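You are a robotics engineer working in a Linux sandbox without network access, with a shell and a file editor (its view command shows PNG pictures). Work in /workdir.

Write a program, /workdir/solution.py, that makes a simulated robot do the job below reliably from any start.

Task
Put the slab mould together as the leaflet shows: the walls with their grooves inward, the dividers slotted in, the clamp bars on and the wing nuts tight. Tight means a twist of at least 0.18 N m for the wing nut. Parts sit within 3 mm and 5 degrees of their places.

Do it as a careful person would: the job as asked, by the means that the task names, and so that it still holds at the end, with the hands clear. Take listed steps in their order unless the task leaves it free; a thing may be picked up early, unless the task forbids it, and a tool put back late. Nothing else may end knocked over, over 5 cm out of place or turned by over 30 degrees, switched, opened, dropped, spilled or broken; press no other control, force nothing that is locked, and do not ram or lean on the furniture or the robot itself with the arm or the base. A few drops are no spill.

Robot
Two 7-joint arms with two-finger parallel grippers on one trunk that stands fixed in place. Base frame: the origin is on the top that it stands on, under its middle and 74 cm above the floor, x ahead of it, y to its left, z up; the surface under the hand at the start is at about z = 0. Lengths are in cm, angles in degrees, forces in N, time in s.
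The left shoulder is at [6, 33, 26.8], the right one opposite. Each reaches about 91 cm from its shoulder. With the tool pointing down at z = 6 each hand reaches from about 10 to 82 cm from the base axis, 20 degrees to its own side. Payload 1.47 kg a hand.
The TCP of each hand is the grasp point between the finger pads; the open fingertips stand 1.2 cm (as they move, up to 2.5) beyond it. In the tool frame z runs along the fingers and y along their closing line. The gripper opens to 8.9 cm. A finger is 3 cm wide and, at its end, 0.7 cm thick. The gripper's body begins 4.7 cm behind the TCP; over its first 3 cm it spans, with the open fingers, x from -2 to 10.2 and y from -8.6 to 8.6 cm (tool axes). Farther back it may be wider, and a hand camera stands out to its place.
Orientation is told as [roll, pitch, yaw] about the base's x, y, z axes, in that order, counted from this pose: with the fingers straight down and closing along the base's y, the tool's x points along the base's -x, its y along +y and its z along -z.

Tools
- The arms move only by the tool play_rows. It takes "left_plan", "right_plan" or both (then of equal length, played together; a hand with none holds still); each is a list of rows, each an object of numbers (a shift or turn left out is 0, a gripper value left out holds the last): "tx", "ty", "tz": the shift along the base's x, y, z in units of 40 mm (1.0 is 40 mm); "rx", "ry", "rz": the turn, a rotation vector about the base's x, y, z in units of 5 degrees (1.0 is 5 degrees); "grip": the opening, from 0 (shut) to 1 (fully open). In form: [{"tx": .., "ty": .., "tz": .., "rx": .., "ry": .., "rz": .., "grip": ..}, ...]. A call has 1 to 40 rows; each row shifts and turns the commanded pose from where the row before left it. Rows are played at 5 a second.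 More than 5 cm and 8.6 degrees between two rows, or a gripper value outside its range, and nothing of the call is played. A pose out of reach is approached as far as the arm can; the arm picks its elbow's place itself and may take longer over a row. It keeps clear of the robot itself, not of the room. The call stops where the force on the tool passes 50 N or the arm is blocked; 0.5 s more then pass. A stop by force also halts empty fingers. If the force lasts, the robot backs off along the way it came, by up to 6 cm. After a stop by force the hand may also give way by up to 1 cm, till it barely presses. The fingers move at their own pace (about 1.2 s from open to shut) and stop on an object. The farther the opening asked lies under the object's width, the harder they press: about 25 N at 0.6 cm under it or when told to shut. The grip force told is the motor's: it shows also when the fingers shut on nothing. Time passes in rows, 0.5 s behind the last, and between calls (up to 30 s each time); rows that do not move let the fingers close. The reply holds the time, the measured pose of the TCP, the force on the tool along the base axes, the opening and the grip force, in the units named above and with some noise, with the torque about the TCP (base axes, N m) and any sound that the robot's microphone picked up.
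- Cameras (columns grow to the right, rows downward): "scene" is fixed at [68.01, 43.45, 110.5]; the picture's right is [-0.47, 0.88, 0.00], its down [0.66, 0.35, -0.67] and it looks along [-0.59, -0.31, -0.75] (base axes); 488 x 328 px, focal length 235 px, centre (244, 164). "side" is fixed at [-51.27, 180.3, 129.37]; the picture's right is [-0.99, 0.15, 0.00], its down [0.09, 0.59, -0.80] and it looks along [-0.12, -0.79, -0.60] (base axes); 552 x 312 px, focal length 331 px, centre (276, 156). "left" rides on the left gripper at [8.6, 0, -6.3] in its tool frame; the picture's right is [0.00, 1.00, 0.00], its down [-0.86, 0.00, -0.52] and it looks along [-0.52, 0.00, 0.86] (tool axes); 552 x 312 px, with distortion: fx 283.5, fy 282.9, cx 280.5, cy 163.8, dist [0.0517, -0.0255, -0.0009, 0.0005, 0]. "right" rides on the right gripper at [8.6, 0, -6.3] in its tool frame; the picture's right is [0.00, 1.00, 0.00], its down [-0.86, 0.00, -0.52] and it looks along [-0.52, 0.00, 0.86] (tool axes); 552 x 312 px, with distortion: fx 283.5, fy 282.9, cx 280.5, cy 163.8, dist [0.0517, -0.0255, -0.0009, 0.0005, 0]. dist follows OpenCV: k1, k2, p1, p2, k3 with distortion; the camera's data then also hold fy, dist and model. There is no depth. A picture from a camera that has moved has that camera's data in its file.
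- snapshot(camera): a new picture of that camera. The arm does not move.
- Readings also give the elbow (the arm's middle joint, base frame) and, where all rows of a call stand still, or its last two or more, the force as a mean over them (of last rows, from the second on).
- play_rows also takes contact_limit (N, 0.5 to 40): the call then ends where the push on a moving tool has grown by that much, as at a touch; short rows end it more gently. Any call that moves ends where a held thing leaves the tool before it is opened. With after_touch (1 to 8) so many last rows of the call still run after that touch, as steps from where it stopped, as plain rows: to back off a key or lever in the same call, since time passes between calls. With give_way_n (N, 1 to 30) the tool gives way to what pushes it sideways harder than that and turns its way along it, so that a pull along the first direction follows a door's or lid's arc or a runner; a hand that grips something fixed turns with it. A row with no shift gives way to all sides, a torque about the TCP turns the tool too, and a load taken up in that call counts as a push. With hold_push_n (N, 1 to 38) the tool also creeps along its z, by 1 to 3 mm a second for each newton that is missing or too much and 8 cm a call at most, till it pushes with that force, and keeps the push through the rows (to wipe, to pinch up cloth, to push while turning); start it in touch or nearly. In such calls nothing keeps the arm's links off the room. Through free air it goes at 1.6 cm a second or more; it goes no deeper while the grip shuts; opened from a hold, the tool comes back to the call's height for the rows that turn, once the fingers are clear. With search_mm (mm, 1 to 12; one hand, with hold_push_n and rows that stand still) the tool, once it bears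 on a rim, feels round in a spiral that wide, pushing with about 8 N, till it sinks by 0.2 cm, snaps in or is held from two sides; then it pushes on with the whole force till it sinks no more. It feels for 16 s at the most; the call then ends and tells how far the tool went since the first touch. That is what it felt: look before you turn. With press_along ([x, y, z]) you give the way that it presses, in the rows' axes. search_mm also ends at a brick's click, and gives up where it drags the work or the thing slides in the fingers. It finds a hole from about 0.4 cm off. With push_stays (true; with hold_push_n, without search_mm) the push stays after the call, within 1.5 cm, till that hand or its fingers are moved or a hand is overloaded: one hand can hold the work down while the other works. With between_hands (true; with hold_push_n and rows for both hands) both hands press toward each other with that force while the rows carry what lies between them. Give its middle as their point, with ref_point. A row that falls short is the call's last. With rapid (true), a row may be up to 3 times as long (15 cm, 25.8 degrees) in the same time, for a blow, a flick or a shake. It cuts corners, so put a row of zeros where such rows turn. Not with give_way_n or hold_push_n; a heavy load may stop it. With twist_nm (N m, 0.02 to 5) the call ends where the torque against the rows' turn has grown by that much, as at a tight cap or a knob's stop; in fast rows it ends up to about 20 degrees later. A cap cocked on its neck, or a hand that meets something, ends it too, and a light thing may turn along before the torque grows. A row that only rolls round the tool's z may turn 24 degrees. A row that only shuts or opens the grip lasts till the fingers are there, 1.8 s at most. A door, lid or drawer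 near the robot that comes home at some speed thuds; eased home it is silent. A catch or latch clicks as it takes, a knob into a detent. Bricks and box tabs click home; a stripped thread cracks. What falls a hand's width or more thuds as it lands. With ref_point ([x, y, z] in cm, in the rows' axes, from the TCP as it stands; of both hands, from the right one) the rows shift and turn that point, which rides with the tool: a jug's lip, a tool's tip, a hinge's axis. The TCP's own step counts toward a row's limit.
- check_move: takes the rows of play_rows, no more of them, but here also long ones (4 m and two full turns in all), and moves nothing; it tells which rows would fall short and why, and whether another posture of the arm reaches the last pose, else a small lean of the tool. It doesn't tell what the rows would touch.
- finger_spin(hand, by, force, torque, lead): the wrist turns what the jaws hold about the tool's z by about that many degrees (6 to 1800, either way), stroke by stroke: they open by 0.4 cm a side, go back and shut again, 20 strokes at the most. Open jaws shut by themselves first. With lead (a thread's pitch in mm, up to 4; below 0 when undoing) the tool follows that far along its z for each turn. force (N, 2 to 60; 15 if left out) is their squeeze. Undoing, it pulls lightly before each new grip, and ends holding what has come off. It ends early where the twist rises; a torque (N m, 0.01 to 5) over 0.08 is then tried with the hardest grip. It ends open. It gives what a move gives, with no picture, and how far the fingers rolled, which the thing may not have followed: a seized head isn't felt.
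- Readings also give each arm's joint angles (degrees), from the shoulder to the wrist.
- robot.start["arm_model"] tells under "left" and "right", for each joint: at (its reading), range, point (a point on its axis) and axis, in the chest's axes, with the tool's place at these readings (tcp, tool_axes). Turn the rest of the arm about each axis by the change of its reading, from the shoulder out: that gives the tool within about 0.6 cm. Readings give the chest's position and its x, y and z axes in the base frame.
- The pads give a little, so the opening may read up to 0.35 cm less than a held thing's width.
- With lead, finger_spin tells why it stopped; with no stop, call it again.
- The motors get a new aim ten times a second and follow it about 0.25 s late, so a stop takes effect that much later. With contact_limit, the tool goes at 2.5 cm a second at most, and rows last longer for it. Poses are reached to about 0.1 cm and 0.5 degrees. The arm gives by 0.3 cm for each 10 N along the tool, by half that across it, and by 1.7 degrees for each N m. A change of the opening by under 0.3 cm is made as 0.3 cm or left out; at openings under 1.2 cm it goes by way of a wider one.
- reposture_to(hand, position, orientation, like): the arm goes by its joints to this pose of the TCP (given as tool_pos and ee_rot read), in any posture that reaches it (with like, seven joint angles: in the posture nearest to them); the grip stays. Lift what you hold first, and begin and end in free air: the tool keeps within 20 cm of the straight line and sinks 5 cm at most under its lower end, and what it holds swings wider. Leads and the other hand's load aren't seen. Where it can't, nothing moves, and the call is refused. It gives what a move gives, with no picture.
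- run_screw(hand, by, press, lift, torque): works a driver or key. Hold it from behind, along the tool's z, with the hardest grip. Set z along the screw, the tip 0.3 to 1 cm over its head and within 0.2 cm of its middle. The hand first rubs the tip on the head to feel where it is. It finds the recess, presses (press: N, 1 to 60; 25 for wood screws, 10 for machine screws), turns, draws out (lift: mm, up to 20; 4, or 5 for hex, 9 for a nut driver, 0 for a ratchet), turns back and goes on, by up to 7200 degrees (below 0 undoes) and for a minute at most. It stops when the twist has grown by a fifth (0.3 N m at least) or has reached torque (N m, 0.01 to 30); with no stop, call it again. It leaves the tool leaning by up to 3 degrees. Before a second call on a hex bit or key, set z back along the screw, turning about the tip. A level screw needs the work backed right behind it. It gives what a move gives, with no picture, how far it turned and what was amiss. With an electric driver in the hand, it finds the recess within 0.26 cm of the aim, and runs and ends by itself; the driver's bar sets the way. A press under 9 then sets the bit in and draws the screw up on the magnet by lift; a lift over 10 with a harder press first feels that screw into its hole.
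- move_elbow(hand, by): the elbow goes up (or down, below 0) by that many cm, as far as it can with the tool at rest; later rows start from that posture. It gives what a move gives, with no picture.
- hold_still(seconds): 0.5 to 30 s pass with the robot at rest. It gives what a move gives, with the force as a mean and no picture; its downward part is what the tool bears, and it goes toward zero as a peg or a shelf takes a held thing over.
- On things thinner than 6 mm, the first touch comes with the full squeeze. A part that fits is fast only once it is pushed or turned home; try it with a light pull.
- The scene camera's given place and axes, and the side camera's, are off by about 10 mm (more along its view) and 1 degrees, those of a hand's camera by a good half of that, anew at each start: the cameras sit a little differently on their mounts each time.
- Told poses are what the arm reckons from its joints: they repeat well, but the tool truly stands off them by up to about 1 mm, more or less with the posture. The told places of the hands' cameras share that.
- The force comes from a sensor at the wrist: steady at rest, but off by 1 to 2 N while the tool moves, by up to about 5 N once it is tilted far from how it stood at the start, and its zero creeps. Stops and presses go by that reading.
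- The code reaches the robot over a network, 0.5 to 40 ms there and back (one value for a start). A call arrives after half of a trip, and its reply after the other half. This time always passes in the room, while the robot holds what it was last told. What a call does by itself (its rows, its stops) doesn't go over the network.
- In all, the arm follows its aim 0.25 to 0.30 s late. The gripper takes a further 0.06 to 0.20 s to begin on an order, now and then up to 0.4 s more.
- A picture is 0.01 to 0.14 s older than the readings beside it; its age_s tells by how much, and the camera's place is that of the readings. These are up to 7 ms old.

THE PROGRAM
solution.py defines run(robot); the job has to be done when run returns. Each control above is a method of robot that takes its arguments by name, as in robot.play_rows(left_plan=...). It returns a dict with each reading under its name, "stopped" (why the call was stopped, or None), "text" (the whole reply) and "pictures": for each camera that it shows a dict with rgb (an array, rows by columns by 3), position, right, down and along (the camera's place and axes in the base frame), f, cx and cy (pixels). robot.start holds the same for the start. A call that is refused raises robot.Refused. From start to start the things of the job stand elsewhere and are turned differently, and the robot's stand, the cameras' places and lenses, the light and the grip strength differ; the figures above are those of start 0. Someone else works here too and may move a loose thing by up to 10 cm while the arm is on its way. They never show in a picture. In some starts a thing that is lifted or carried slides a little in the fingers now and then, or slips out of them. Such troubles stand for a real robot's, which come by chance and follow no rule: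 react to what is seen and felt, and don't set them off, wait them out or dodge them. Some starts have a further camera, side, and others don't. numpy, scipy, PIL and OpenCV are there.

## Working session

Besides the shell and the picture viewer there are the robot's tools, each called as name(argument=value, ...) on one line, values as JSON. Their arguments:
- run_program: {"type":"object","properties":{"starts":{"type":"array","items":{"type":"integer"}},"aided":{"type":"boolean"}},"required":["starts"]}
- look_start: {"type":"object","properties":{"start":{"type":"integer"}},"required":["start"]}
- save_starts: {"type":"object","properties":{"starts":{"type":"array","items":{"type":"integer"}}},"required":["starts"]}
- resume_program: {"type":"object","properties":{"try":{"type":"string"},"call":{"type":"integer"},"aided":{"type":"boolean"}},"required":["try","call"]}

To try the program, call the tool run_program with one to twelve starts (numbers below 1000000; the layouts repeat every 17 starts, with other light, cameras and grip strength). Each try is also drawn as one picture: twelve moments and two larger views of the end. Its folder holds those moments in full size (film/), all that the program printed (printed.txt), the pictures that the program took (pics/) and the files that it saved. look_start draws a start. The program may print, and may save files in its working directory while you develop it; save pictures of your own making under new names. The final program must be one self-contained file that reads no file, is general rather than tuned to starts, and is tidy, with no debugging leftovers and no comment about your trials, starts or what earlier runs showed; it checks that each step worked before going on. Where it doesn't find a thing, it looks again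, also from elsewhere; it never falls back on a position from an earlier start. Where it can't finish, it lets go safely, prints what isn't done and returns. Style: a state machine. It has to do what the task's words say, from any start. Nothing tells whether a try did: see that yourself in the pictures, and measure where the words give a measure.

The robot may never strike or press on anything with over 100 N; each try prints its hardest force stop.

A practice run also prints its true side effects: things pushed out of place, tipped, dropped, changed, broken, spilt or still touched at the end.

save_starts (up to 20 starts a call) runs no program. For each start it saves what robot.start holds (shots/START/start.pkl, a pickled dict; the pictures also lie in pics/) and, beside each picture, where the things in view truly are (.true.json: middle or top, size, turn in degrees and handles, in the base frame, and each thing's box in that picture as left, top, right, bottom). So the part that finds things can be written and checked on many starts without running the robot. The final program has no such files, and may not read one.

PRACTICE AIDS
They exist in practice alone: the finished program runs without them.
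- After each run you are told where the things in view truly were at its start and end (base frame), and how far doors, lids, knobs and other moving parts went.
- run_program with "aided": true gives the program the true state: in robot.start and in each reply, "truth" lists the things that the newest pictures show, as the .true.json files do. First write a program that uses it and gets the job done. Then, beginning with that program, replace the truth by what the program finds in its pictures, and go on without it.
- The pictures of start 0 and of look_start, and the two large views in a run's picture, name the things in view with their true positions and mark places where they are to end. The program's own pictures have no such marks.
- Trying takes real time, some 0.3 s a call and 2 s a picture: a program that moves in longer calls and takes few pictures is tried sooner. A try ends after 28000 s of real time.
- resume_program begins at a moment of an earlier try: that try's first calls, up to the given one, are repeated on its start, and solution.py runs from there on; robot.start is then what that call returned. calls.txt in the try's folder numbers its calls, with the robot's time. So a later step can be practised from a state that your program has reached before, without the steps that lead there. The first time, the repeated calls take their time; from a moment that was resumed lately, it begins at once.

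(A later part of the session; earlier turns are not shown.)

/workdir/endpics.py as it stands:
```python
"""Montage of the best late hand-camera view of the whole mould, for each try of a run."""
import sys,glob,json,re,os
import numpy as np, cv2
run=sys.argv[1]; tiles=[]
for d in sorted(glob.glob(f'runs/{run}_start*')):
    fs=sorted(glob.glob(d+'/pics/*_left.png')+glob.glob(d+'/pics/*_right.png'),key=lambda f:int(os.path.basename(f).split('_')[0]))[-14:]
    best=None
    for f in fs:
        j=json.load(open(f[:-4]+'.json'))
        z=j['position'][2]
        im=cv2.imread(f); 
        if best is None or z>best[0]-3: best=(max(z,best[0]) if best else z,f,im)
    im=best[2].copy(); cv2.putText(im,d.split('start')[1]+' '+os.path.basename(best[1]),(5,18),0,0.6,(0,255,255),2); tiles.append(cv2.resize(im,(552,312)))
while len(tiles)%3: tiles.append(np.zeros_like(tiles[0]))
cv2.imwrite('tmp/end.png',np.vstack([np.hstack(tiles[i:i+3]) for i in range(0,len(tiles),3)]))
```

run_program(starts=[306,307,308,309,310,311,312,313,314,315,316,317])

```text
start 306: the program ran to its end; ended at 3300 s after 1917 calls; force stops 0; side effects: none; picture: runs/050_start306/film.png
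truly, at the start (base frame, cm): slab mould base middle [28.8, -4.2, 4.7], turned 179.0 degrees; long wall middle [35.9, 20.0, 3.3], turned -180.0 degrees; short wall middle [35.9, 30.0, 3.3], turned -180.0 degrees; one-slot divider middle [35.9, -23.9, 3.0], turned -180.0 degrees; clamp bar middle [32.9, -32.4, 1.4], turned -180.0 degrees; long wall middle [35.9, 15.0, 3.3], turned -180.0 degrees; short wall middle [35.9, 25.0, 3.3], turned -180.0 degrees; one-slot divider middle [35.9, -27.6, 3.0], turned -180.0 degrees; clamp bar middle [32.9, -37.6, 1.4], turned -180.0 degrees; two-slot divider middle [35.9, -20.2, 3.0], turned -180.0 degrees; wing nut middle [45.4, 34.6, 0.6], turned 52.0 degrees; wing nut middle [44.7, 7.8, 0.6], turned -144.0 degrees; wing nut middle [36.7, 36.7, 0.6], turned 69.0 degrees; parts holder middle [32.9, -29.2, 1.0], turned -90.0 degrees; leaflet middle [58.6, -2.1, 13.3], turned -90.0 degrees; parts holder middle [32.9, 22.5, 1.0], turned -90.0 degrees
truly, at the end (base frame, cm): slab mould base middle [28.6, -4.2, 4.7], turned 179.0 degrees; long wall middle [28.5, -13.0, 4.5], turned -1.0 degrees; short wall middle [19.6, -4.0, 4.5], turned -91.0 degrees; one-slot divider middle [31.5, -4.3, 4.8], turned 89.0 degrees; clamp bar middle [37.6, -4.3, 7.6], turned -91.0 degrees; long wall middle [28.7, 4.6, 4.5], turned 179.0 degrees; short wall middle [37.6, -4.4, 4.5], turned 89.0 degrees; one-slot divider middle [25.7, -4.2, 4.8], turned 89.0 degrees; clamp bar middle [19.6, -4.0, 7.6], turned -91.0 degrees; two-slot divider middle [28.6, -4.3, 4.8], turned -1.0 degrees; wing nut middle [37.4, -15.3, 9.2], turned -169.0 degrees; wing nut middle [19.4, -15.0, 9.2], turned -85.0 degrees; green cake slice middle [23.4, -58.4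, 3.1], turned -90.0 degrees; pink cake slice middle [23.4, -48.6, 3.1], turned 90.0 degrees; cake stand middle [29.4, -77.0, 2.6], turned -90.0 degrees; pink cake slice middle [33.1, -58.4, 3.1], turned -90.0 degrees
truly, parts that move: window handle turns from 0 (shut) to 90 (open) degrees: 0 at the start, 0 to 0 on the way, 0 at the end
Setback: the long wall did not go in.
Setback: the one-slot divider did not go in.
Setback: the clamp bar did not go in.
Setback: the wing nut slipped out of the left hand.
A wing nut bears a twist of 0.46 N m.
A wing nut bears a twist of 0.41 N m.
A wing nut bears a twist of 0.47 N m.
A wing nut bears a twist of 0.45 N m.
A wing nut bears a twist of 0.64 N m.
A wing nut bears a twist of 0.53 N m.
A wing nut bears a twist of 0.53 N m.
A wing nut bears a twist of 0.55 N m.
The mould is put together.

start 307: the program ran to its end; ended at 3097 s after 1643 calls; force stops 0; side effects: none; picture: runs/050_start307/film.png
truly, at the start (base frame, cm): slab mould base middle [60.2, -35.3, 4.7], turned -42.0 degrees; long wall middle [46.6, -17.0, 3.3], turned -135.0 degrees; short wall middle [39.5, -10.0, 3.3], turned -135.0 degrees; one-slot divider middle [72.7, -54.4, 3.0], turned -135.0 degrees; clamp bar middle [76.6, -62.6, 1.4], turned -135.0 degrees; long wall middle [50.1, -20.6, 3.3], turned -135.0 degrees; short wall middle [43.1, -13.5, 3.3], turned -135.0 degrees; one-slot divider middle [75.3, -57.0, 3.0], turned -135.0 degrees; clamp bar middle [80.3, -66.2, 1.4], turned -135.0 degrees; two-slot divider middle [70.0, -51.8, 3.0], turned -135.0 degrees; wing nut middle [42.8, -50.1, 0.6], turned 129.0 degrees; wing nut middle [27.1, -38.5, 0.6], turned 160.0 degrees; wing nut middle [42.5, 2.5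, 0.6], turned -164.0 degrees; parts holder middle [42.7, -17.4, 1.0], turned -45.0 degrees; leaflet middle [78.0, -15.5, 13.3], turned -46.0 degrees
truly, at the end (base frame, cm): slab mould base middle [60.2, -35.3, 4.7], turned -42.0 degrees; long wall middle [66.2, -28.8, 4.5], turned 138.0 degrees; short wall middle [67.0, -41.4, 4.5], turned 48.0 degrees; one-slot divider middle [58.2, -33.4, 4.8], turned -132.0 degrees; clamp bar middle [53.7, -29.3, 7.6], turned -132.0 degrees; long wall middle [54.4, -41.9, 4.5], turned -42.0 degrees; short wall middle [53.6, -29.3, 4.5], turned -132.0 degrees; one-slot divider middle [62.4, -37.2, 4.8], turned -132.0 degrees; clamp bar middle [67.0, -41.4, 7.6], turned 48.0 degrees; two-slot divider middle [60.3, -35.3, 4.8], turned 138.0 degrees; wing nut middle [52.0, -15.7, 2.8], turned -40.0 degrees; wing nut middle [46.2, -37.4, 9.3], turned -13.0 degrees
Setback: the long wall did not go in.
Setback: no way was found to fetch a clamp bar.
Setback: the clamp bar had to be pushed free.
Setback: the wing nut slipped out of the left hand.
Setback: the wing nut slipped out of the right hand.
Setback: the wing nut slipped out of the right hand.
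No wing nut was found.
Not done: wing nut, tightening the wing nuts.

start 308: the program ran to its end; ended at 2904 s after 1702 calls; force stops 0; side effects: none; picture: runs/050_start308/film.png
truly, at the start (base frame, cm): slab mould base middle [29.5, -2.4, 4.7], turned -85.0 degrees; long wall middle [35.9, 20.0, 3.3], turned 180.0 degrees; short wall middle [35.9, 30.0, 3.3], turned 180.0 degrees; one-slot divider middle [34.3, -24.2, 3.0], turned -178.0 degrees; clamp bar middle [31.7, -32.9, 1.4], turned -178.0 degrees; long wall middle [35.9, 15.0, 3.3], turned 180.0 degrees; short wall middle [35.9, 25.0, 3.3], turned 180.0 degrees; one-slot divider middle [34.5, -27.9, 3.0], turned -178.0 degrees; clamp bar middle [31.9, -38.1, 1.4], turned -178.0 degrees; two-slot divider middle [34.2, -20.5, 3.0], turned -178.0 degrees; wing nut middle [43.5, 36.3, 0.6], turned 83.0 degrees; parts holder middle [32.9, 22.5, 1.0], turned -90.0 degrees; leaflet middle [58.8, -5.4, 13.3], turned -89.0 degrees; parts holder middle [31.5, -29.7, 1.0], turned -88.0 degrees
truly, at the end (base frame, cm): slab mould base middle [29.4, -2.3, 4.7], turned -85.0 degrees; long wall middle [20.7, -3.1, 4.5], turned -85.0 degrees; short wall middle [30.3, -11.3, 4.5], turned 5.0 degrees; one-slot divider middle [29.7, -5.2, 4.8], turned -175.0 degrees; clamp bar middle [28.7, 6.7, 7.6], turned -175.0 degrees; long wall middle [38.2, -1.6, 4.5], turned 95.0 degrees; short wall middle [28.7, 6.6, 4.5], turned -175.0 degrees; one-slot divider middle [29.3, 0.5, 4.8], turned -175.0 degrees; clamp bar middle [30.3, -11.3, 7.6], turned -175.0 degrees; two-slot divider middle [29.5, -2.4, 4.8], turned 95.0 degrees; wing nut middle [41.2, -10.3, 9.2], turned -176.0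 degrees; wing nut middle [17.7, 5.7, 9.2], turned -158.0 degrees; wing nut middle [39.6, 7.6, 9.2], turned -166.0 degrees; green cake slice middle [23.4, -58.4, 3.1], turned -90.0 degrees; pink cake slice middle [23.4, -48.6, 3.1], turned 90.0 degrees; cake stand middle [29.4, -77.0, 2.6], turned -90.0 degrees
truly, parts that move: window handle turns from 0 (shut) to 90 (open) degrees: 0 at the start, 0 to 0 on the way, 0 at the end
Setback: the short wall did not go in.
Setback: the fingers missed the wing nut.
Setback: the wing nut had to be pushed free.
Setback: the wing nut has turned in the left hand.
A wing nut bears a twist of 0.38 N m.
A wing nut bears a twist of 0.41 N m.
A wing nut bears a twist of 0.36 N m.
A wing nut bears a twist of 0.38 N m.
A wing nut bears a twist of 0.60 N m.
A wing nut bears a twist of 0.66 N m.
A wing nut bears a twist of 0.42 N m.
A wing nut bears a twist of 0.44 N m.
The mould is put together.

start 309: the program ran to its end; ended at 2895 s after 1729 calls; force stops 0; side effects: none; picture: runs/050_start309/film.png
truly, at the start (base frame, cm): slab mould base middle [34.5, -3.4, 4.7], turned -86.0 degrees; long wall middle [35.9, 20.0, 3.3], turned -180.0 degrees; short wall middle [35.9, 30.0, 3.3], turned -180.0 degrees; one-slot divider middle [35.9, -23.9, 3.0], turned -180.0 degrees; clamp bar middle [32.9, -32.4, 1.4], turned -180.0 degrees; long wall middle [35.9, 15.0, 3.3], turned -180.0 degrees; short wall middle [35.9, 25.0, 3.3], turned -180.0 degrees; one-slot divider middle [35.9, -27.6, 3.0], turned -180.0 degrees; clamp bar middle [30.6, -38.4, 1.4], turned 11.0 degrees; two-slot divider middle [35.9, -20.2, 3.0], turned -180.0 degrees; wing nut middle [33.1, 38.6, 0.6], turned 176.0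 degrees; wing nut middle [55.4, 30.9, 0.6], turned 36.0 degrees; parts holder middle [32.9, -29.2, 1.0], turned -90.0 degrees; leaflet middle [59.4, -3.0, 13.3], turned -90.0 degrees; parts holder middle [32.9, 22.5, 1.0], turned -90.0 degrees; soap blackberry middle [42.4, -46.0, 1.4], turned -90.0 degrees
truly, at the end (base frame, cm): slab mould base middle [34.4, -3.3, 4.7], turned -86.0 degrees; long wall middle [25.7, -4.0, 4.5], turned -86.0 degrees; short wall middle [35.2, -12.3, 4.5], turned 4.0 degrees; one-slot divider middle [34.7, -6.2, 4.8], turned -176.0 degrees; clamp bar middle [33.8, 5.7, 7.6], turned -175.0 degrees; long wall middle [43.2, -2.6, 4.5], turned 94.0 degrees; short wall middle [33.8, 5.7, 4.5], turned -176.0 degrees; one-slot divider middle [34.3, -0.4, 4.8], turned -176.0 degrees; clamp bar middle [35.2, -12.2, 7.6], turned 4.0 degrees; two-slot divider middle [34.5, -3.3, 4.8], turned -86.0 degrees; wing nut middle [44.7, 6.5, 9.2], turned -107.0 degrees; green cake slice middle [23.4, -58.4, 3.1], turned -90.0 degrees; pink cake slice middle [23.4, -48.6, 3.1], turned 90.0 degrees; cake stand middle [29.4, -77.0, 2.6], turned -90.0 degrees; pink cake slice middle [33.1, -58.4, 3.1], turned -90.0 degrees; green cake slice middle [33.1, -48.6, 3.1], turned 90.0 degrees
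Setback: the clamp bar slipped out of the right hand.
A wing nut bears a twist of 0.38 N m.
A wing nut bears a twist of 0.52 N m.
A wing nut bears a twist of 0.37 N m.
A wing nut bears a twist of 0.36 N m.
A wing nut bears a twist of 0.60 N m.
A wing nut bears a twist of 0.61 N m.
A wing nut bears a twist of 0.39 N m.
A wing nut bears a twist of 0.38 N m.
The mould is put together.

start 310: the program ran to its end; ended at 2997 s after 1739 calls; force stops 0; side effects: none; picture: runs/050_start310/film.png
truly, at the start (base frame, cm): slab mould base middle [30.4, -13.5, 4.7], turned -90.0 degrees; long wall middle [31.6, 11.1, 3.3], turned 178.0 degrees; short wall middle [31.9, 21.1, 3.3], turned 178.0 degrees; one-slot divider middle [30.9, -33.9, 3.0], turned -180.0 degrees; clamp bar middle [27.9, -42.4, 1.4], turned -180.0 degrees; long wall middle [31.4, 6.1, 3.3], turned 178.0 degrees; short wall middle [31.7, 16.1, 3.3], turned 178.0 degrees; one-slot divider middle [30.9, -37.6, 3.0], turned -180.0 degrees; clamp bar middle [27.9, -47.6, 1.4], turned -180.0 degrees; two-slot divider middle [30.9, -30.2, 3.0], turned -180.0 degrees; leaflet middle [54.4, -13.0, 13.3], turned -90.0 degrees; parts holder middle [28.7, 13.7, 1.0], turned -92.0 degrees; parts holder middle [27.9, -39.2, 1.0], turned -90.0 degrees; soap blackberry middle [37.4, -56.0, 1.4], turned -90.0 degrees; green cake slice middle [28.1, -58.6, 3.1], turned 90.0 degrees; pink cake slice middle [18.4, -58.6, 3.1], turned 90.0 degrees
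truly, at the end (base frame, cm): slab mould base middle [30.1, -13.3, 4.7], turned -91.0 degrees; long wall middle [39.0, -13.4, 4.5], turned 89.0 degrees; short wall middle [30.1, -22.3, 4.5], turned -1.0 degrees; one-slot divider middle [30.1, -16.1, 4.8], turned -1.0 degrees; clamp bar middle [30.1, -22.3, 7.6], turned 179.0 degrees; long wall middle [21.3, -13.2, 4.5], turned -91.0 degrees; short wall middle [30.3, -4.3, 4.5], turned 179.0 degrees; one-slot divider middle [30.2, -10.4, 4.8], turned 179.0 degrees; clamp bar middle [30.3, -4.4, 7.6], turned -1.0 degrees; two-slot divider middle [30.2, -13.3, 4.8], turned 89.0 degrees; wing nut middle [41.0, -22.5, 9.2], turned -174.0 degrees; wing nut middle [41.2, -4.5, 9.2], turned -167.0 degrees; green cake slice middle [18.4, -68.4, 3.1], turned -90.0 degrees; pink cake slice middle [18.4, -58.6, 3.1], turned 90.0 degrees; pink cake slice middle [28.1, -68.4, 3.1], turned -90.0 degrees; green cake slice middle [28.1, -58.6, 3.1], turned 90.0 degrees
truly, parts that move: window handle turns from 0 (shut) to 90 (open) degrees: 0 at the start, 0 to 0 on the way, 0 at the end
Setback: the fingers missed the wing nut.
A wing nut bears a twist of 0.40 N m.
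A wing nut bears a twist of 0.47 N m.
A wing nut bears a twist of 0.41 N m.
A wing nut bears a twist of 0.37 N m.
A wing nut bears a twist of 0.50 N m.
A wing nut bears a twist of 0.60 N m.
A wing nut bears a twist of 0.47 N m.
A wing nut bears a twist of 0.47 N m.
The mould is put together.

start 311: the program ran to its end; ended at 3504 s after 1921 calls; force stops 1, the hardest at 50 N; side effects: none; picture: runs/050_start311/film.png
truly, at the start (base frame, cm): slab mould base middle [31.6, -14.0, 4.7], turned -89.0 degrees; long wall middle [34.9, 8.3, 3.3], turned 179.0 degrees; short wall middle [35.1, 18.3, 3.3], turned 179.0 degrees; one-slot divider middle [35.1, -34.0, 3.0], turned 180.0 degrees; clamp bar middle [41.3, -42.2, 1.4], turned -6.0 degrees; long wall middle [34.8, 3.3, 3.3], turned 179.0 degrees; short wall middle [35.0, 13.3, 3.3], turned 179.0 degrees; one-slot divider middle [35.1, -37.7, 3.0], turned 180.0 degrees; clamp bar middle [37.3, -48.4, 1.4], turned -174.0 degrees; two-slot divider middle [35.1, -30.3, 3.0], turned 180.0 degrees; wing nut middle [39.1, 25.6, 0.6], turned -40.0 degrees; soap blackberry middle [42.4, -56.0, 1.4], turned -90.0 degrees; leaflet middle [58.6, -9.7, 13.3], turned -87.0 degrees; green cake slice middle [33.1, -58.6, 3.1], turned 90.0 degrees; soap blackberry middle [42.4, -61.0, 1.4], turned -90.0 degrees; parts holder middle [32.1, -39.3, 1.0], turned -90.0 degrees
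truly, at the end (base frame, cm): slab mould base middle [31.4, -13.9, 4.7], turned -89.0 degrees; long wall middle [40.3, -13.7, 4.5], turned 91.0 degrees; short wall middle [31.6, -22.8, 4.5], turned 1.0 degrees; one-slot divider middle [31.5, -16.6, 4.8], turned -179.0 degrees; clamp bar middle [31.6, -22.8, 7.6], turned 1.0 degrees; long wall middle [22.6, -13.9, 4.5], turned -89.0 degrees; short wall middle [31.4, -4.8, 4.5], turned -179.0 degrees; one-slot divider middle [31.5, -10.9, 4.8], turned -179.0 degrees; clamp bar middle [31.4, -4.8, 7.6], turned -179.0 degrees; two-slot divider middle [31.5, -13.8, 4.8], turned -89.0 degrees; wing nut middle [20.3, -5.0, 9.2], turned 136.0 degrees; wing nut middle [42.3, -4.7, 9.2], turned -131.0 degrees; wing nut middle [42.5, -22.7, 9.2], turned -115.0 degrees; green cake slice middle [23.4, -68.4, 3.1], turned -90.0 degrees; pink cake slice middle [23.4, -58.6, 3.1], turned 90.0 degrees; pink cake slice middle [33.1, -68.4, 3.1], turned -90.0 degrees
Setback: the short wall slipped out of the right hand.
Setback: the short wall slipped out of the left hand.
Setback: the wing nut slipped out of the left hand.
Setback: the wing nut slipped out of the right hand.
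Setback: the fingers met something at the wing nut.
Setback: the wing nut slipped out of the right hand.
A wing nut bears a twist of 0.41 N m.
A wing nut bears a twist of 0.50 N m.
A wing nut bears a twist of 0.37 N m.
A wing nut bears a twist of 0.38 N m.
A wing nut bears a twist of 0.55 N m.
A wing nut bears a twist of 0.62 N m.
A wing nut bears a twist of 0.42 N m.
A wing nut bears a twist of 0.39 N m.
The mould is put together.

start 312: the program ran to its end; ended at 2926 s after 1750 calls; force stops 0; side effects: none; picture: runs/050_start312/film.png
truly, at the start (base frame, cm): slab mould base middle [32.9, -3.0, 4.7], turned -93.0 degrees; long wall middle [35.9, 20.0, 3.3], turned -180.0 degrees; short wall middle [35.9, 30.0, 3.3], turned -180.0 degrees; one-slot divider middle [35.8, -25.0, 3.0], turned -180.0 degrees; clamp bar middle [32.8, -33.6, 1.4], turned -180.0 degrees; long wall middle [35.9, 15.0, 3.3], turned -180.0 degrees; short wall middle [35.9, 25.0, 3.3], turned -180.0 degrees; one-slot divider middle [35.8, -28.7, 3.0], turned -180.0 degrees; clamp bar middle [32.8, -38.8, 1.4], turned -180.0 degrees; two-slot divider middle [35.8, -21.3, 3.0], turned -180.0 degrees; wing nut middle [32.4, 35.3, 0.6], turned 44.0 degrees; leaflet middle [59.5, -3.0, 13.3], turned -89.0 degrees; parts holder middle [32.9, 22.5, 1.0], turned -90.0 degrees; parts holder middle [32.8, -30.3, 1.0], turned -90.0 degrees; soap blackberry middle [42.4, -46.0, 1.4], turned -90.0 degrees; green cake slice middle [33.1, -48.6, 3.1], turned 90.0 degrees
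truly, at the end (base frame, cm): slab mould base middle [32.9, -3.1, 4.7], turned -92.0 degrees; long wall middle [24.2, -2.8, 4.5], turned -92.0 degrees; short wall middle [32.7, -12.1, 4.5], turned -2.0 degrees; one-slot divider middle [32.9, -6.1, 4.8], turned 178.0 degrees; clamp bar middle [33.3, 5.8, 7.6], turned 178.0 degrees; long wall middle [41.8, -3.5, 4.5], turned 88.0 degrees; short wall middle [33.4, 5.9, 4.5], turned 178.0 degrees; one-slot divider middle [33.1, -0.3, 4.8], turned -2.0 degrees; clamp bar middle [32.7, -12.0, 7.6], turned 178.0 degrees; two-slot divider middle [33.0, -3.2, 4.8], turned -92.0 degrees; wing nut middle [21.6, -11.7, 9.2], turned 140.0 degrees; wing nut middle [43.6, -12.6, 9.2], turned -62.0 degrees; wing nut middle [44.3, 5.4, 9.2], turned 159.0 degrees; green cake slice middle [23.4, -58.4, 3.1], turned -90.0 degrees; pink cake slice middle [23.4, -48.6, 3.1], turned 90.0 degrees; cake stand middle [29.4, -77.0, 2.6], turned -90.0 degrees
Setback: the wing nut slipped out of the left hand.
A wing nut bears a twist of 0.46 N m.
A wing nut bears a twist of 0.36 N m.
A wing nut bears a twist of 0.36 N m.
A wing nut bears a twist of 0.43 N m.
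A wing nut bears a twist of 0.59 N m.
A wing nut bears a twist of 0.62 N m.
A wing nut bears a twist of 0.41 N m.
A wing nut bears a twist of 0.54 N m.
The mould is put together.

start 313: the program ran to its end; ended at 3084 s after 1746 calls; force stops 0; side effects: none; picture: runs/050_start313/film.png
truly, at the start (base frame, cm): slab mould base middle [30.1, -33.4, 4.7], turned -90.0 degrees; long wall middle [35.9, -10.0, 3.3], turned 180.0 degrees; short wall middle [35.9, 0.0, 3.3], turned 180.0 degrees; one-slot divider middle [34.9, -54.7, 3.0], turned 179.0 degrees; clamp bar middle [31.8, -63.2, 1.4], turned 179.0 degrees; long wall middle [35.9, -15.0, 3.3], turned 180.0 degrees; short wall middle [35.9, -5.0, 3.3], turned 180.0 degrees; one-slot divider middle [34.9, -58.4, 3.0], turned 179.0 degrees; clamp bar middle [38.4, -70.0, 1.5], turned 12.0 degrees; two-slot divider middle [35.0, -51.0, 3.0], turned 179.0 degrees; wing nut middle [41.4, 3.7, 0.9], turned -180.0 degrees; parts holder middle [32.9, -7.5, 1.0], turned -90.0 degrees; pink cake slice middle [23.4, -78.6, 3.1], turned 90.0 degrees; green cake slice middle [23.4, -88.4, 3.1], turned -90.0 degrees; leaflet middle [59.6, -30.5, 13.3], turned -91.0 degrees; green cake slice middle [33.1, -78.6, 3.1], turned 90.0 degrees
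truly, at the end (base frame, cm): slab mould base middle [33.8, -33.4, 4.7], turned -90.0 degrees; long wall middle [42.7, -33.4, 4.5], turned 90.0 degrees; short wall middle [33.8, -42.5, 4.5], turned 0.0 degrees; one-slot divider middle [33.9, -30.5, 4.8], turned -180.0 degrees; clamp bar middle [33.9, -42.4, 7.6], turned -180.0 degrees; long wall middle [25.0, -33.5, 4.5], turned -90.0 degrees; short wall middle [33.9, -24.4, 4.5], turned -180.0 degrees; one-slot divider middle [33.8, -36.3, 4.8], turned -180.0 degrees; clamp bar middle [33.9, -24.4, 7.6], turned 0.0 degrees; two-slot divider middle [33.9, -33.4, 4.8], turned -90.0 degrees; wing nut middle [22.8, -24.4, 9.2], turned -76.0 degrees; wing nut middle [22.9, -42.4, 9.2], turned 48.0 degrees; wing nut middle [44.8, -24.4, 9.2], turned -165.0 degrees; wing nut middle [44.9, -42.4, 9.2], turned -114.0 degrees; pink cake slice middle [23.4, -78.6, 3.1], turned 90.0 degrees; parts holder middle [31.8, -60.0, 1.0], turned -91.0 degrees
Setback: the clamp bar is not down in its place.
Setback: the wing nut slipped out of the right hand.
Setback: the wing nut slipped out of the right hand.
Setback: the wing nut slipped out of the left hand.
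Setback: the wing nut had to be pushed free.
Setback: the wing nut slipped out of the left hand.
A wing nut bears a twist of 0.41 N m.
A wing nut bears a twist of 0.39 N m.
A wing nut bears a twist of 0.37 N m.
A wing nut bears a twist of 0.52 N m.
A wing nut bears a twist of 0.61 N m.
A wing nut bears a twist of 0.61 N m.
A wing nut bears a twist of 0.42 N m.
A wing nut bears a twist of 0.58 N m.
The mould is put together.

start 314: the program ran to its end; ended at 3232 s after 1842 calls; force stops 0; side effects: none; picture: runs/050_start314/film.png
truly, at the start (base frame, cm): slab mould base middle [29.5, -13.7, 4.7], turned -89.0 degrees; long wall middle [35.2, 9.0, 3.3], turned -176.0 degrees; short wall middle [34.5, 19.0, 3.3], turned -176.0 degrees; one-slot divider middle [36.5, -33.8, 3.0], turned 178.0 degrees; clamp bar middle [33.2, -42.2, 1.4], turned 178.0 degrees; long wall middle [35.5, 4.0, 3.3], turned -176.0 degrees; short wall middle [34.8, 14.0, 3.3], turned -176.0 degrees; one-slot divider middle [36.4, -37.5, 3.0], turned 178.0 degrees; clamp bar middle [33.0, -47.4, 1.4], turned 178.0 degrees; two-slot divider middle [36.7, -30.1, 3.0], turned 178.0 degrees; leaflet middle [59.8, -14.7, 13.3], turned -91.0 degrees; parts holder middle [33.3, -39.0, 1.0], turned -92.0 degrees; parts holder middle [32.0, 11.3, 1.0], turned -86.0 degrees; soap blackberry middle [42.4, -56.0, 1.4], turned -90.0 degrees; green cake slice middle [33.1, -58.6, 3.1], turned 90.0 degrees; pink cake slice middle [23.4, -58.6, 3.1], turned 90.0 degrees
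truly, at the end (base frame, cm): slab mould base middle [29.4, -13.6, 4.7], turned -89.0 degrees; long wall middle [38.3, -13.4, 4.5], turned 91.0 degrees; short wall middle [29.6, -22.6, 4.5], turned 1.0 degrees; one-slot divider middle [29.4, -10.7, 4.8], turned -179.0 degrees; clamp bar middle [29.4, -4.5, 7.6], turned -180.0 degrees; long wall middle [20.6, -13.6, 4.5], turned -89.0 degrees; one-slot divider middle [29.5, -16.4, 4.8], turned 1.0 degrees; clamp bar middle [29.6, -22.6, 7.6], turned -179.0 degrees; two-slot divider middle [29.5, -13.5, 4.8], turned -89.0 degrees; wing nut middle [40.5, -22.4, 9.2], turned -50.0 degrees; wing nut middle [40.3, -4.4, 9.2], turned -165.0 degrees; green cake slice middle [23.4, -68.4, 3.1], turned -90.0 degrees; pink cake slice middle [23.4, -58.6, 3.1], turned 90.0 degrees; pink cake slice middle [33.1, -68.4, 3.1], turned -90.0 degrees; green cake slice middle [33.1, -58.6, 3.1], turned 90.0 degrees; cake parts tray middle [32.9, -63.5, 0.6], turned -90.0 degrees
Setback: the fingers met something at the clamp bar.
Setback: the clamp bar is not where it was.
Setback: the clamp bar did not go in.
Setback: the wing nut slipped out of the left hand.
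A wing nut bears a twist of 0.52 N m.
A wing nut bears a twist of 0.39 N m.
A wing nut bears a twist of 0.38 N m.
A wing nut bears a twist of 0.41 N m.
A wing nut bears a twist of 0.60 N m.
A wing nut bears a twist of 0.60 N m.
A wing nut bears a twist of 0.41 N m.
A wing nut bears a twist of 0.56 N m.
The mould is put together.

start 315: the program ran to its end; ended at 2593 s after 1505 calls; force stops 0; side effects: none; picture: runs/050_start315/film.png
truly, at the start (base frame, cm): slab mould base middle [34.2, -12.7, 4.7], turned -180.0 degrees; long wall middle [35.9, 10.0, 3.3], turned -180.0 degrees; short wall middle [35.9, 20.0, 3.3], turned -180.0 degrees; one-slot divider middle [32.1, -34.1, 3.0], turned -180.0 degrees; clamp bar middle [29.1, -42.6, 1.4], turned -180.0 degrees; long wall middle [35.9, 5.0, 3.3], turned -180.0 degrees; short wall middle [35.9, 15.0, 3.3], turned -180.0 degrees; one-slot divider middle [32.1, -37.8, 3.0], turned -180.0 degrees; clamp bar middle [29.1, -47.8, 1.4], turned -180.0 degrees; two-slot divider middle [32.1, -30.4, 3.0], turned -180.0 degrees; soap blackberry middle [42.4, -56.0, 1.4], turned -90.0 degrees; leaflet middle [58.9, -25.8, 13.3], turned -90.0 degrees; green cake slice middle [33.1, -58.6, 3.1], turned 90.0 degrees; soap blackberry middle [42.4, -61.0, 1.4], turned -90.0 degrees; parts holder middle [29.1, -39.4, 1.0], turned -90.0 degrees; big soap raspberry middle [42.4, -66.0, 1.4], turned -90.0 degrees
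truly, at the end (base frame, cm): slab mould base middle [34.2, -12.8, 4.7], turned 180.0 degrees; long wall middle [34.3, -21.6, 4.5], turned 0.0 degrees; short wall middle [25.2, -12.8, 4.5], turned -90.0 degrees; one-slot divider middle [31.4, -12.7, 4.8], turned -90.0 degrees; clamp bar middle [25.3, -12.7, 7.6], turned -90.0 degrees; long wall middle [34.3, -3.9, 4.5], turned 180.0 degrees; short wall middle [43.2, -12.9, 4.5], turned 90.0 degrees; one-slot divider middle [37.1, -12.8, 4.8], turned -90.0 degrees; clamp bar middle [43.3, -12.7, 7.6], turned -90.0 degrees; two-slot divider middle [34.3, -12.8, 4.8], turned 0.0 degrees; wing nut middle [43.2, -23.8, 9.2], turned -41.0 degrees; wing nut middle [25.2, -1.8, 9.2], turned -34.0 degrees; green cake slice middle [23.4, -68.4, 3.1], turned -90.0 degrees; pink cake slice middle [23.4, -58.6, 3.1], turned 90.0 degrees; pink cake slice middle [33.1, -68.4, 3.1], turned -90.0 degrees; green cake slice middle [33.1, -58.6, 3.1], turned 90.0 degrees
truly, parts that move: window handle turns from 0 (shut) to 90 (open) degrees: 0 at the start, 0 to 0 on the way, 0 at the end; window sash turns from 0 (shut) to 80 (open) degrees: 0 at the start, 0 to 0 on the way, 0 at the end
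A wing nut bears a twist of 0.51 N m.
A wing nut bears a twist of 0.41 N m.
A wing nut bears a twist of 0.41 N m.
A wing nut bears a twist of 0.38 N m.
A wing nut bears a twist of 0.56 N m.
A wing nut bears a twist of 0.54 N m.
A wing nut bears a twist of 0.49 N m.
A wing nut bears a twist of 0.49 N m.
The mould is put together.

start 316: the program ran to its end; ended at 2988 s after 1684 calls; force stops 0; side effects: none; picture: runs/050_start316/film.png
truly, at the start (base frame, cm): slab mould base middle [30.4, -12.7, 4.7], turned -93.0 degrees; long wall middle [35.9, 10.0, 3.3], turned 180.0 degrees; short wall middle [35.9, 20.0, 3.3], turned 180.0 degrees; one-slot divider middle [35.9, -33.9, 3.0], turned 180.0 degrees; clamp bar middle [32.9, -42.4, 1.4], turned -180.0 degrees; long wall middle [35.9, 5.0, 3.3], turned 180.0 degrees; short wall middle [35.9, 15.0, 3.3], turned 180.0 degrees; one-slot divider middle [35.9, -37.6, 3.0], turned 180.0 degrees; clamp bar middle [32.9, -47.6, 1.4], turned -180.0 degrees; two-slot divider middle [35.9, -30.2, 3.0], turned 180.0 degrees; wing nut middle [29.3, 27.1, 0.6], turned 95.0 degrees; parts holder middle [32.9, -39.2, 1.0], turned -90.0 degrees; soap blackberry middle [42.4, -56.0, 1.4], turned -90.0 degrees; leaflet middle [59.7, -13.2, 13.3], turned -88.0 degrees; green cake slice middle [33.1, -58.6, 3.1], turned 90.0 degrees; soap blackberry middle [42.4, -61.0, 1.4], turned -90.0 degrees
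truly, at the end (base frame, cm): slab mould base middle [30.5, -12.7, 4.7], turned -93.0 degrees; long wall middle [39.3, -13.2, 4.5], turned 87.0 degrees; short wall middle [30.0, -21.7, 4.5], turned -3.0 degrees; one-slot divider middle [30.3, -15.5, 4.8], turned -3.0 degrees; clamp bar middle [30.1, -21.6, 7.6], turned 177.0 degrees; long wall middle [21.7, -12.1, 4.5], turned -93.0 degrees; short wall middle [31.0, -3.7, 4.5], turned 177.0 degrees; one-slot divider middle [30.7, -9.8, 4.8], turned 177.0 degrees; clamp bar middle [31.0, -3.7, 7.6], turned 177.0 degrees; two-slot divider middle [30.5, -12.6, 4.8], turned -93.0 degrees; wing nut middle [41.9, -4.3, 9.2], turned 76.0 degrees; wing nut middle [41.0, -22.3, 9.2], turned -114.0 degrees; green cake slice middle [23.4, -68.4, 3.1], turned -90.0 degrees; pink cake slice middle [23.4, -58.6, 3.1], turned 90.0 degrees; pink cake slice middle [33.1, -68.4, 3.1], turned -90.0 degrees; green cake slice middle [33.1, -58.6, 3.1], turned 90.0 degrees
Setback: the wing nut slipped out of the right hand.
Setback: the wing nut slipped out of the left hand.
Setback: the wing nut slipped out of the right hand.
A wing nut bears a twist of 0.41 N m.
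A wing nut bears a twist of 0.38 N m.
A wing nut bears a twist of 0.39 N m.
A wing nut bears a twist of 0.36 N m.
A wing nut bears a twist of 0.62 N m.
A wing nut bears a twist of 0.56 N m.
A wing nut bears a twist of 0.37 N m.
A wing nut bears a twist of 0.41 N m.
The mould is put together.

start 317: the program ran to its end; ended at 2695 s after 1556 calls; force stops 1, the hardest at 50 N; side effects: none; picture: runs/050_start317/film.png
truly, at the start (base frame, cm): slab mould base middle [32.8, -21.9, 4.7], turned -88.0 degrees; long wall middle [35.9, 0.0, 3.3], turned 180.0 degrees; short wall middle [35.9, 10.0, 3.3], turned 180.0 degrees; one-slot divider middle [34.4, -43.9, 3.0], turned 180.0 degrees; clamp bar middle [31.4, -52.4, 1.4], turned 180.0 degrees; long wall middle [35.9, -5.0, 3.3], turned 180.0 degrees; short wall middle [35.9, 5.0, 3.3], turned 180.0 degrees; one-slot divider middle [34.4, -47.6, 3.0], turned 180.0 degrees; clamp bar middle [31.4, -57.6, 1.4], turned 180.0 degrees; two-slot divider middle [34.4, -40.2, 3.0], turned 180.0 degrees; parts holder middle [31.4, -49.2, 1.0], turned -90.0 degrees; soap blackberry middle [42.4, -66.0, 1.4], turned -90.0 degrees; green cake slice middle [33.1, -68.6, 3.1], turned 90.0 degrees; parts holder middle [32.9, 2.5, 1.0], turned -90.0 degrees; soap blackberry middle [42.4, -71.0, 1.4], turned -90.0 degrees; leaflet middle [59.4, -23.0, 13.3], turned -90.0 degrees
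truly, at the end (base frame, cm): slab mould base middle [32.5, -21.8, 4.7], turned -89.0 degrees; long wall middle [41.3, -21.6, 4.5], turned 91.0 degrees; short wall middle [32.7, -30.8, 4.5], turned 1.0 degrees; one-slot divider middle [32.6, -24.7, 4.8], turned -179.0 degrees; clamp bar middle [32.4, -12.8, 7.6], turned -179.0 degrees; long wall middle [23.7, -22.0, 4.5], turned -89.0 degrees; short wall middle [32.4, -12.8, 4.5], turned -179.0 degrees; one-slot divider middle [32.5, -18.9, 4.8], turned -179.0 degrees; clamp bar middle [32.8, -30.8, 7.6], turned -179.0 degrees; two-slot divider middle [32.5, -21.8, 4.8], turned 91.0 degrees; wing nut middle [43.7, -30.6, 9.2], turned -112.0 degrees; wing nut middle [21.7, -31.0, 9.2], turned -126.0 degrees; wing nut middle [21.3, -13.0, 9.2], turned -102.0 degrees; wing nut middle [43.3, -12.6, 9.2], turned -164.0 degrees; pink cake slice middle [23.4, -68.6, 3.1], turned 90.0 degrees; green cake slice middle [23.4, -78.4, 3.1], turned -90.0 degrees
A wing nut bears a twist of 0.37 N m.
A wing nut bears a twist of 0.38 N m.
A wing nut bears a twist of 0.38 N m.
A wing nut bears a twist of 0.39 N m.
A wing nut bears a twist of 0.59 N m.
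A wing nut bears a twist of 0.64 N m.
A wing nut bears a twist of 0.40 N m.
A wing nut bears a twist of 0.48 N m.
The mould is put together.
```

```bash
cd /workdir; python endpics.py 050; ls runs/050_start307 runs/050_start307/pics | head -30; ls runs/050_start307/pics | wc -l; tail -150 runs/050_start307/calls.txt | cut -c1-160 | head -5
```

```text
runs/050_start307:
calls.txt
film
film.png
pics
printed.txt
solution.py

runs/050_start307/pics:
000_left.json
000_left.png
000_right.json
000_right.png
000_scene.json
000_scene.png
000_side.json
000_side.png
004_left.json
004_left.png
007_left.json
007_left.png
009_left.json
009_left.png
012_left.json
012_left.png
014_left.json
014_left.png
020_right.json
020_right.png
023_right.json
460
1494 2788.6 s play_rows
1495 2791.4 s play_rows
1496 2791.4 s snapshot
1497 2794.2 s play_rows
1498 2794.2 s snapshot
```

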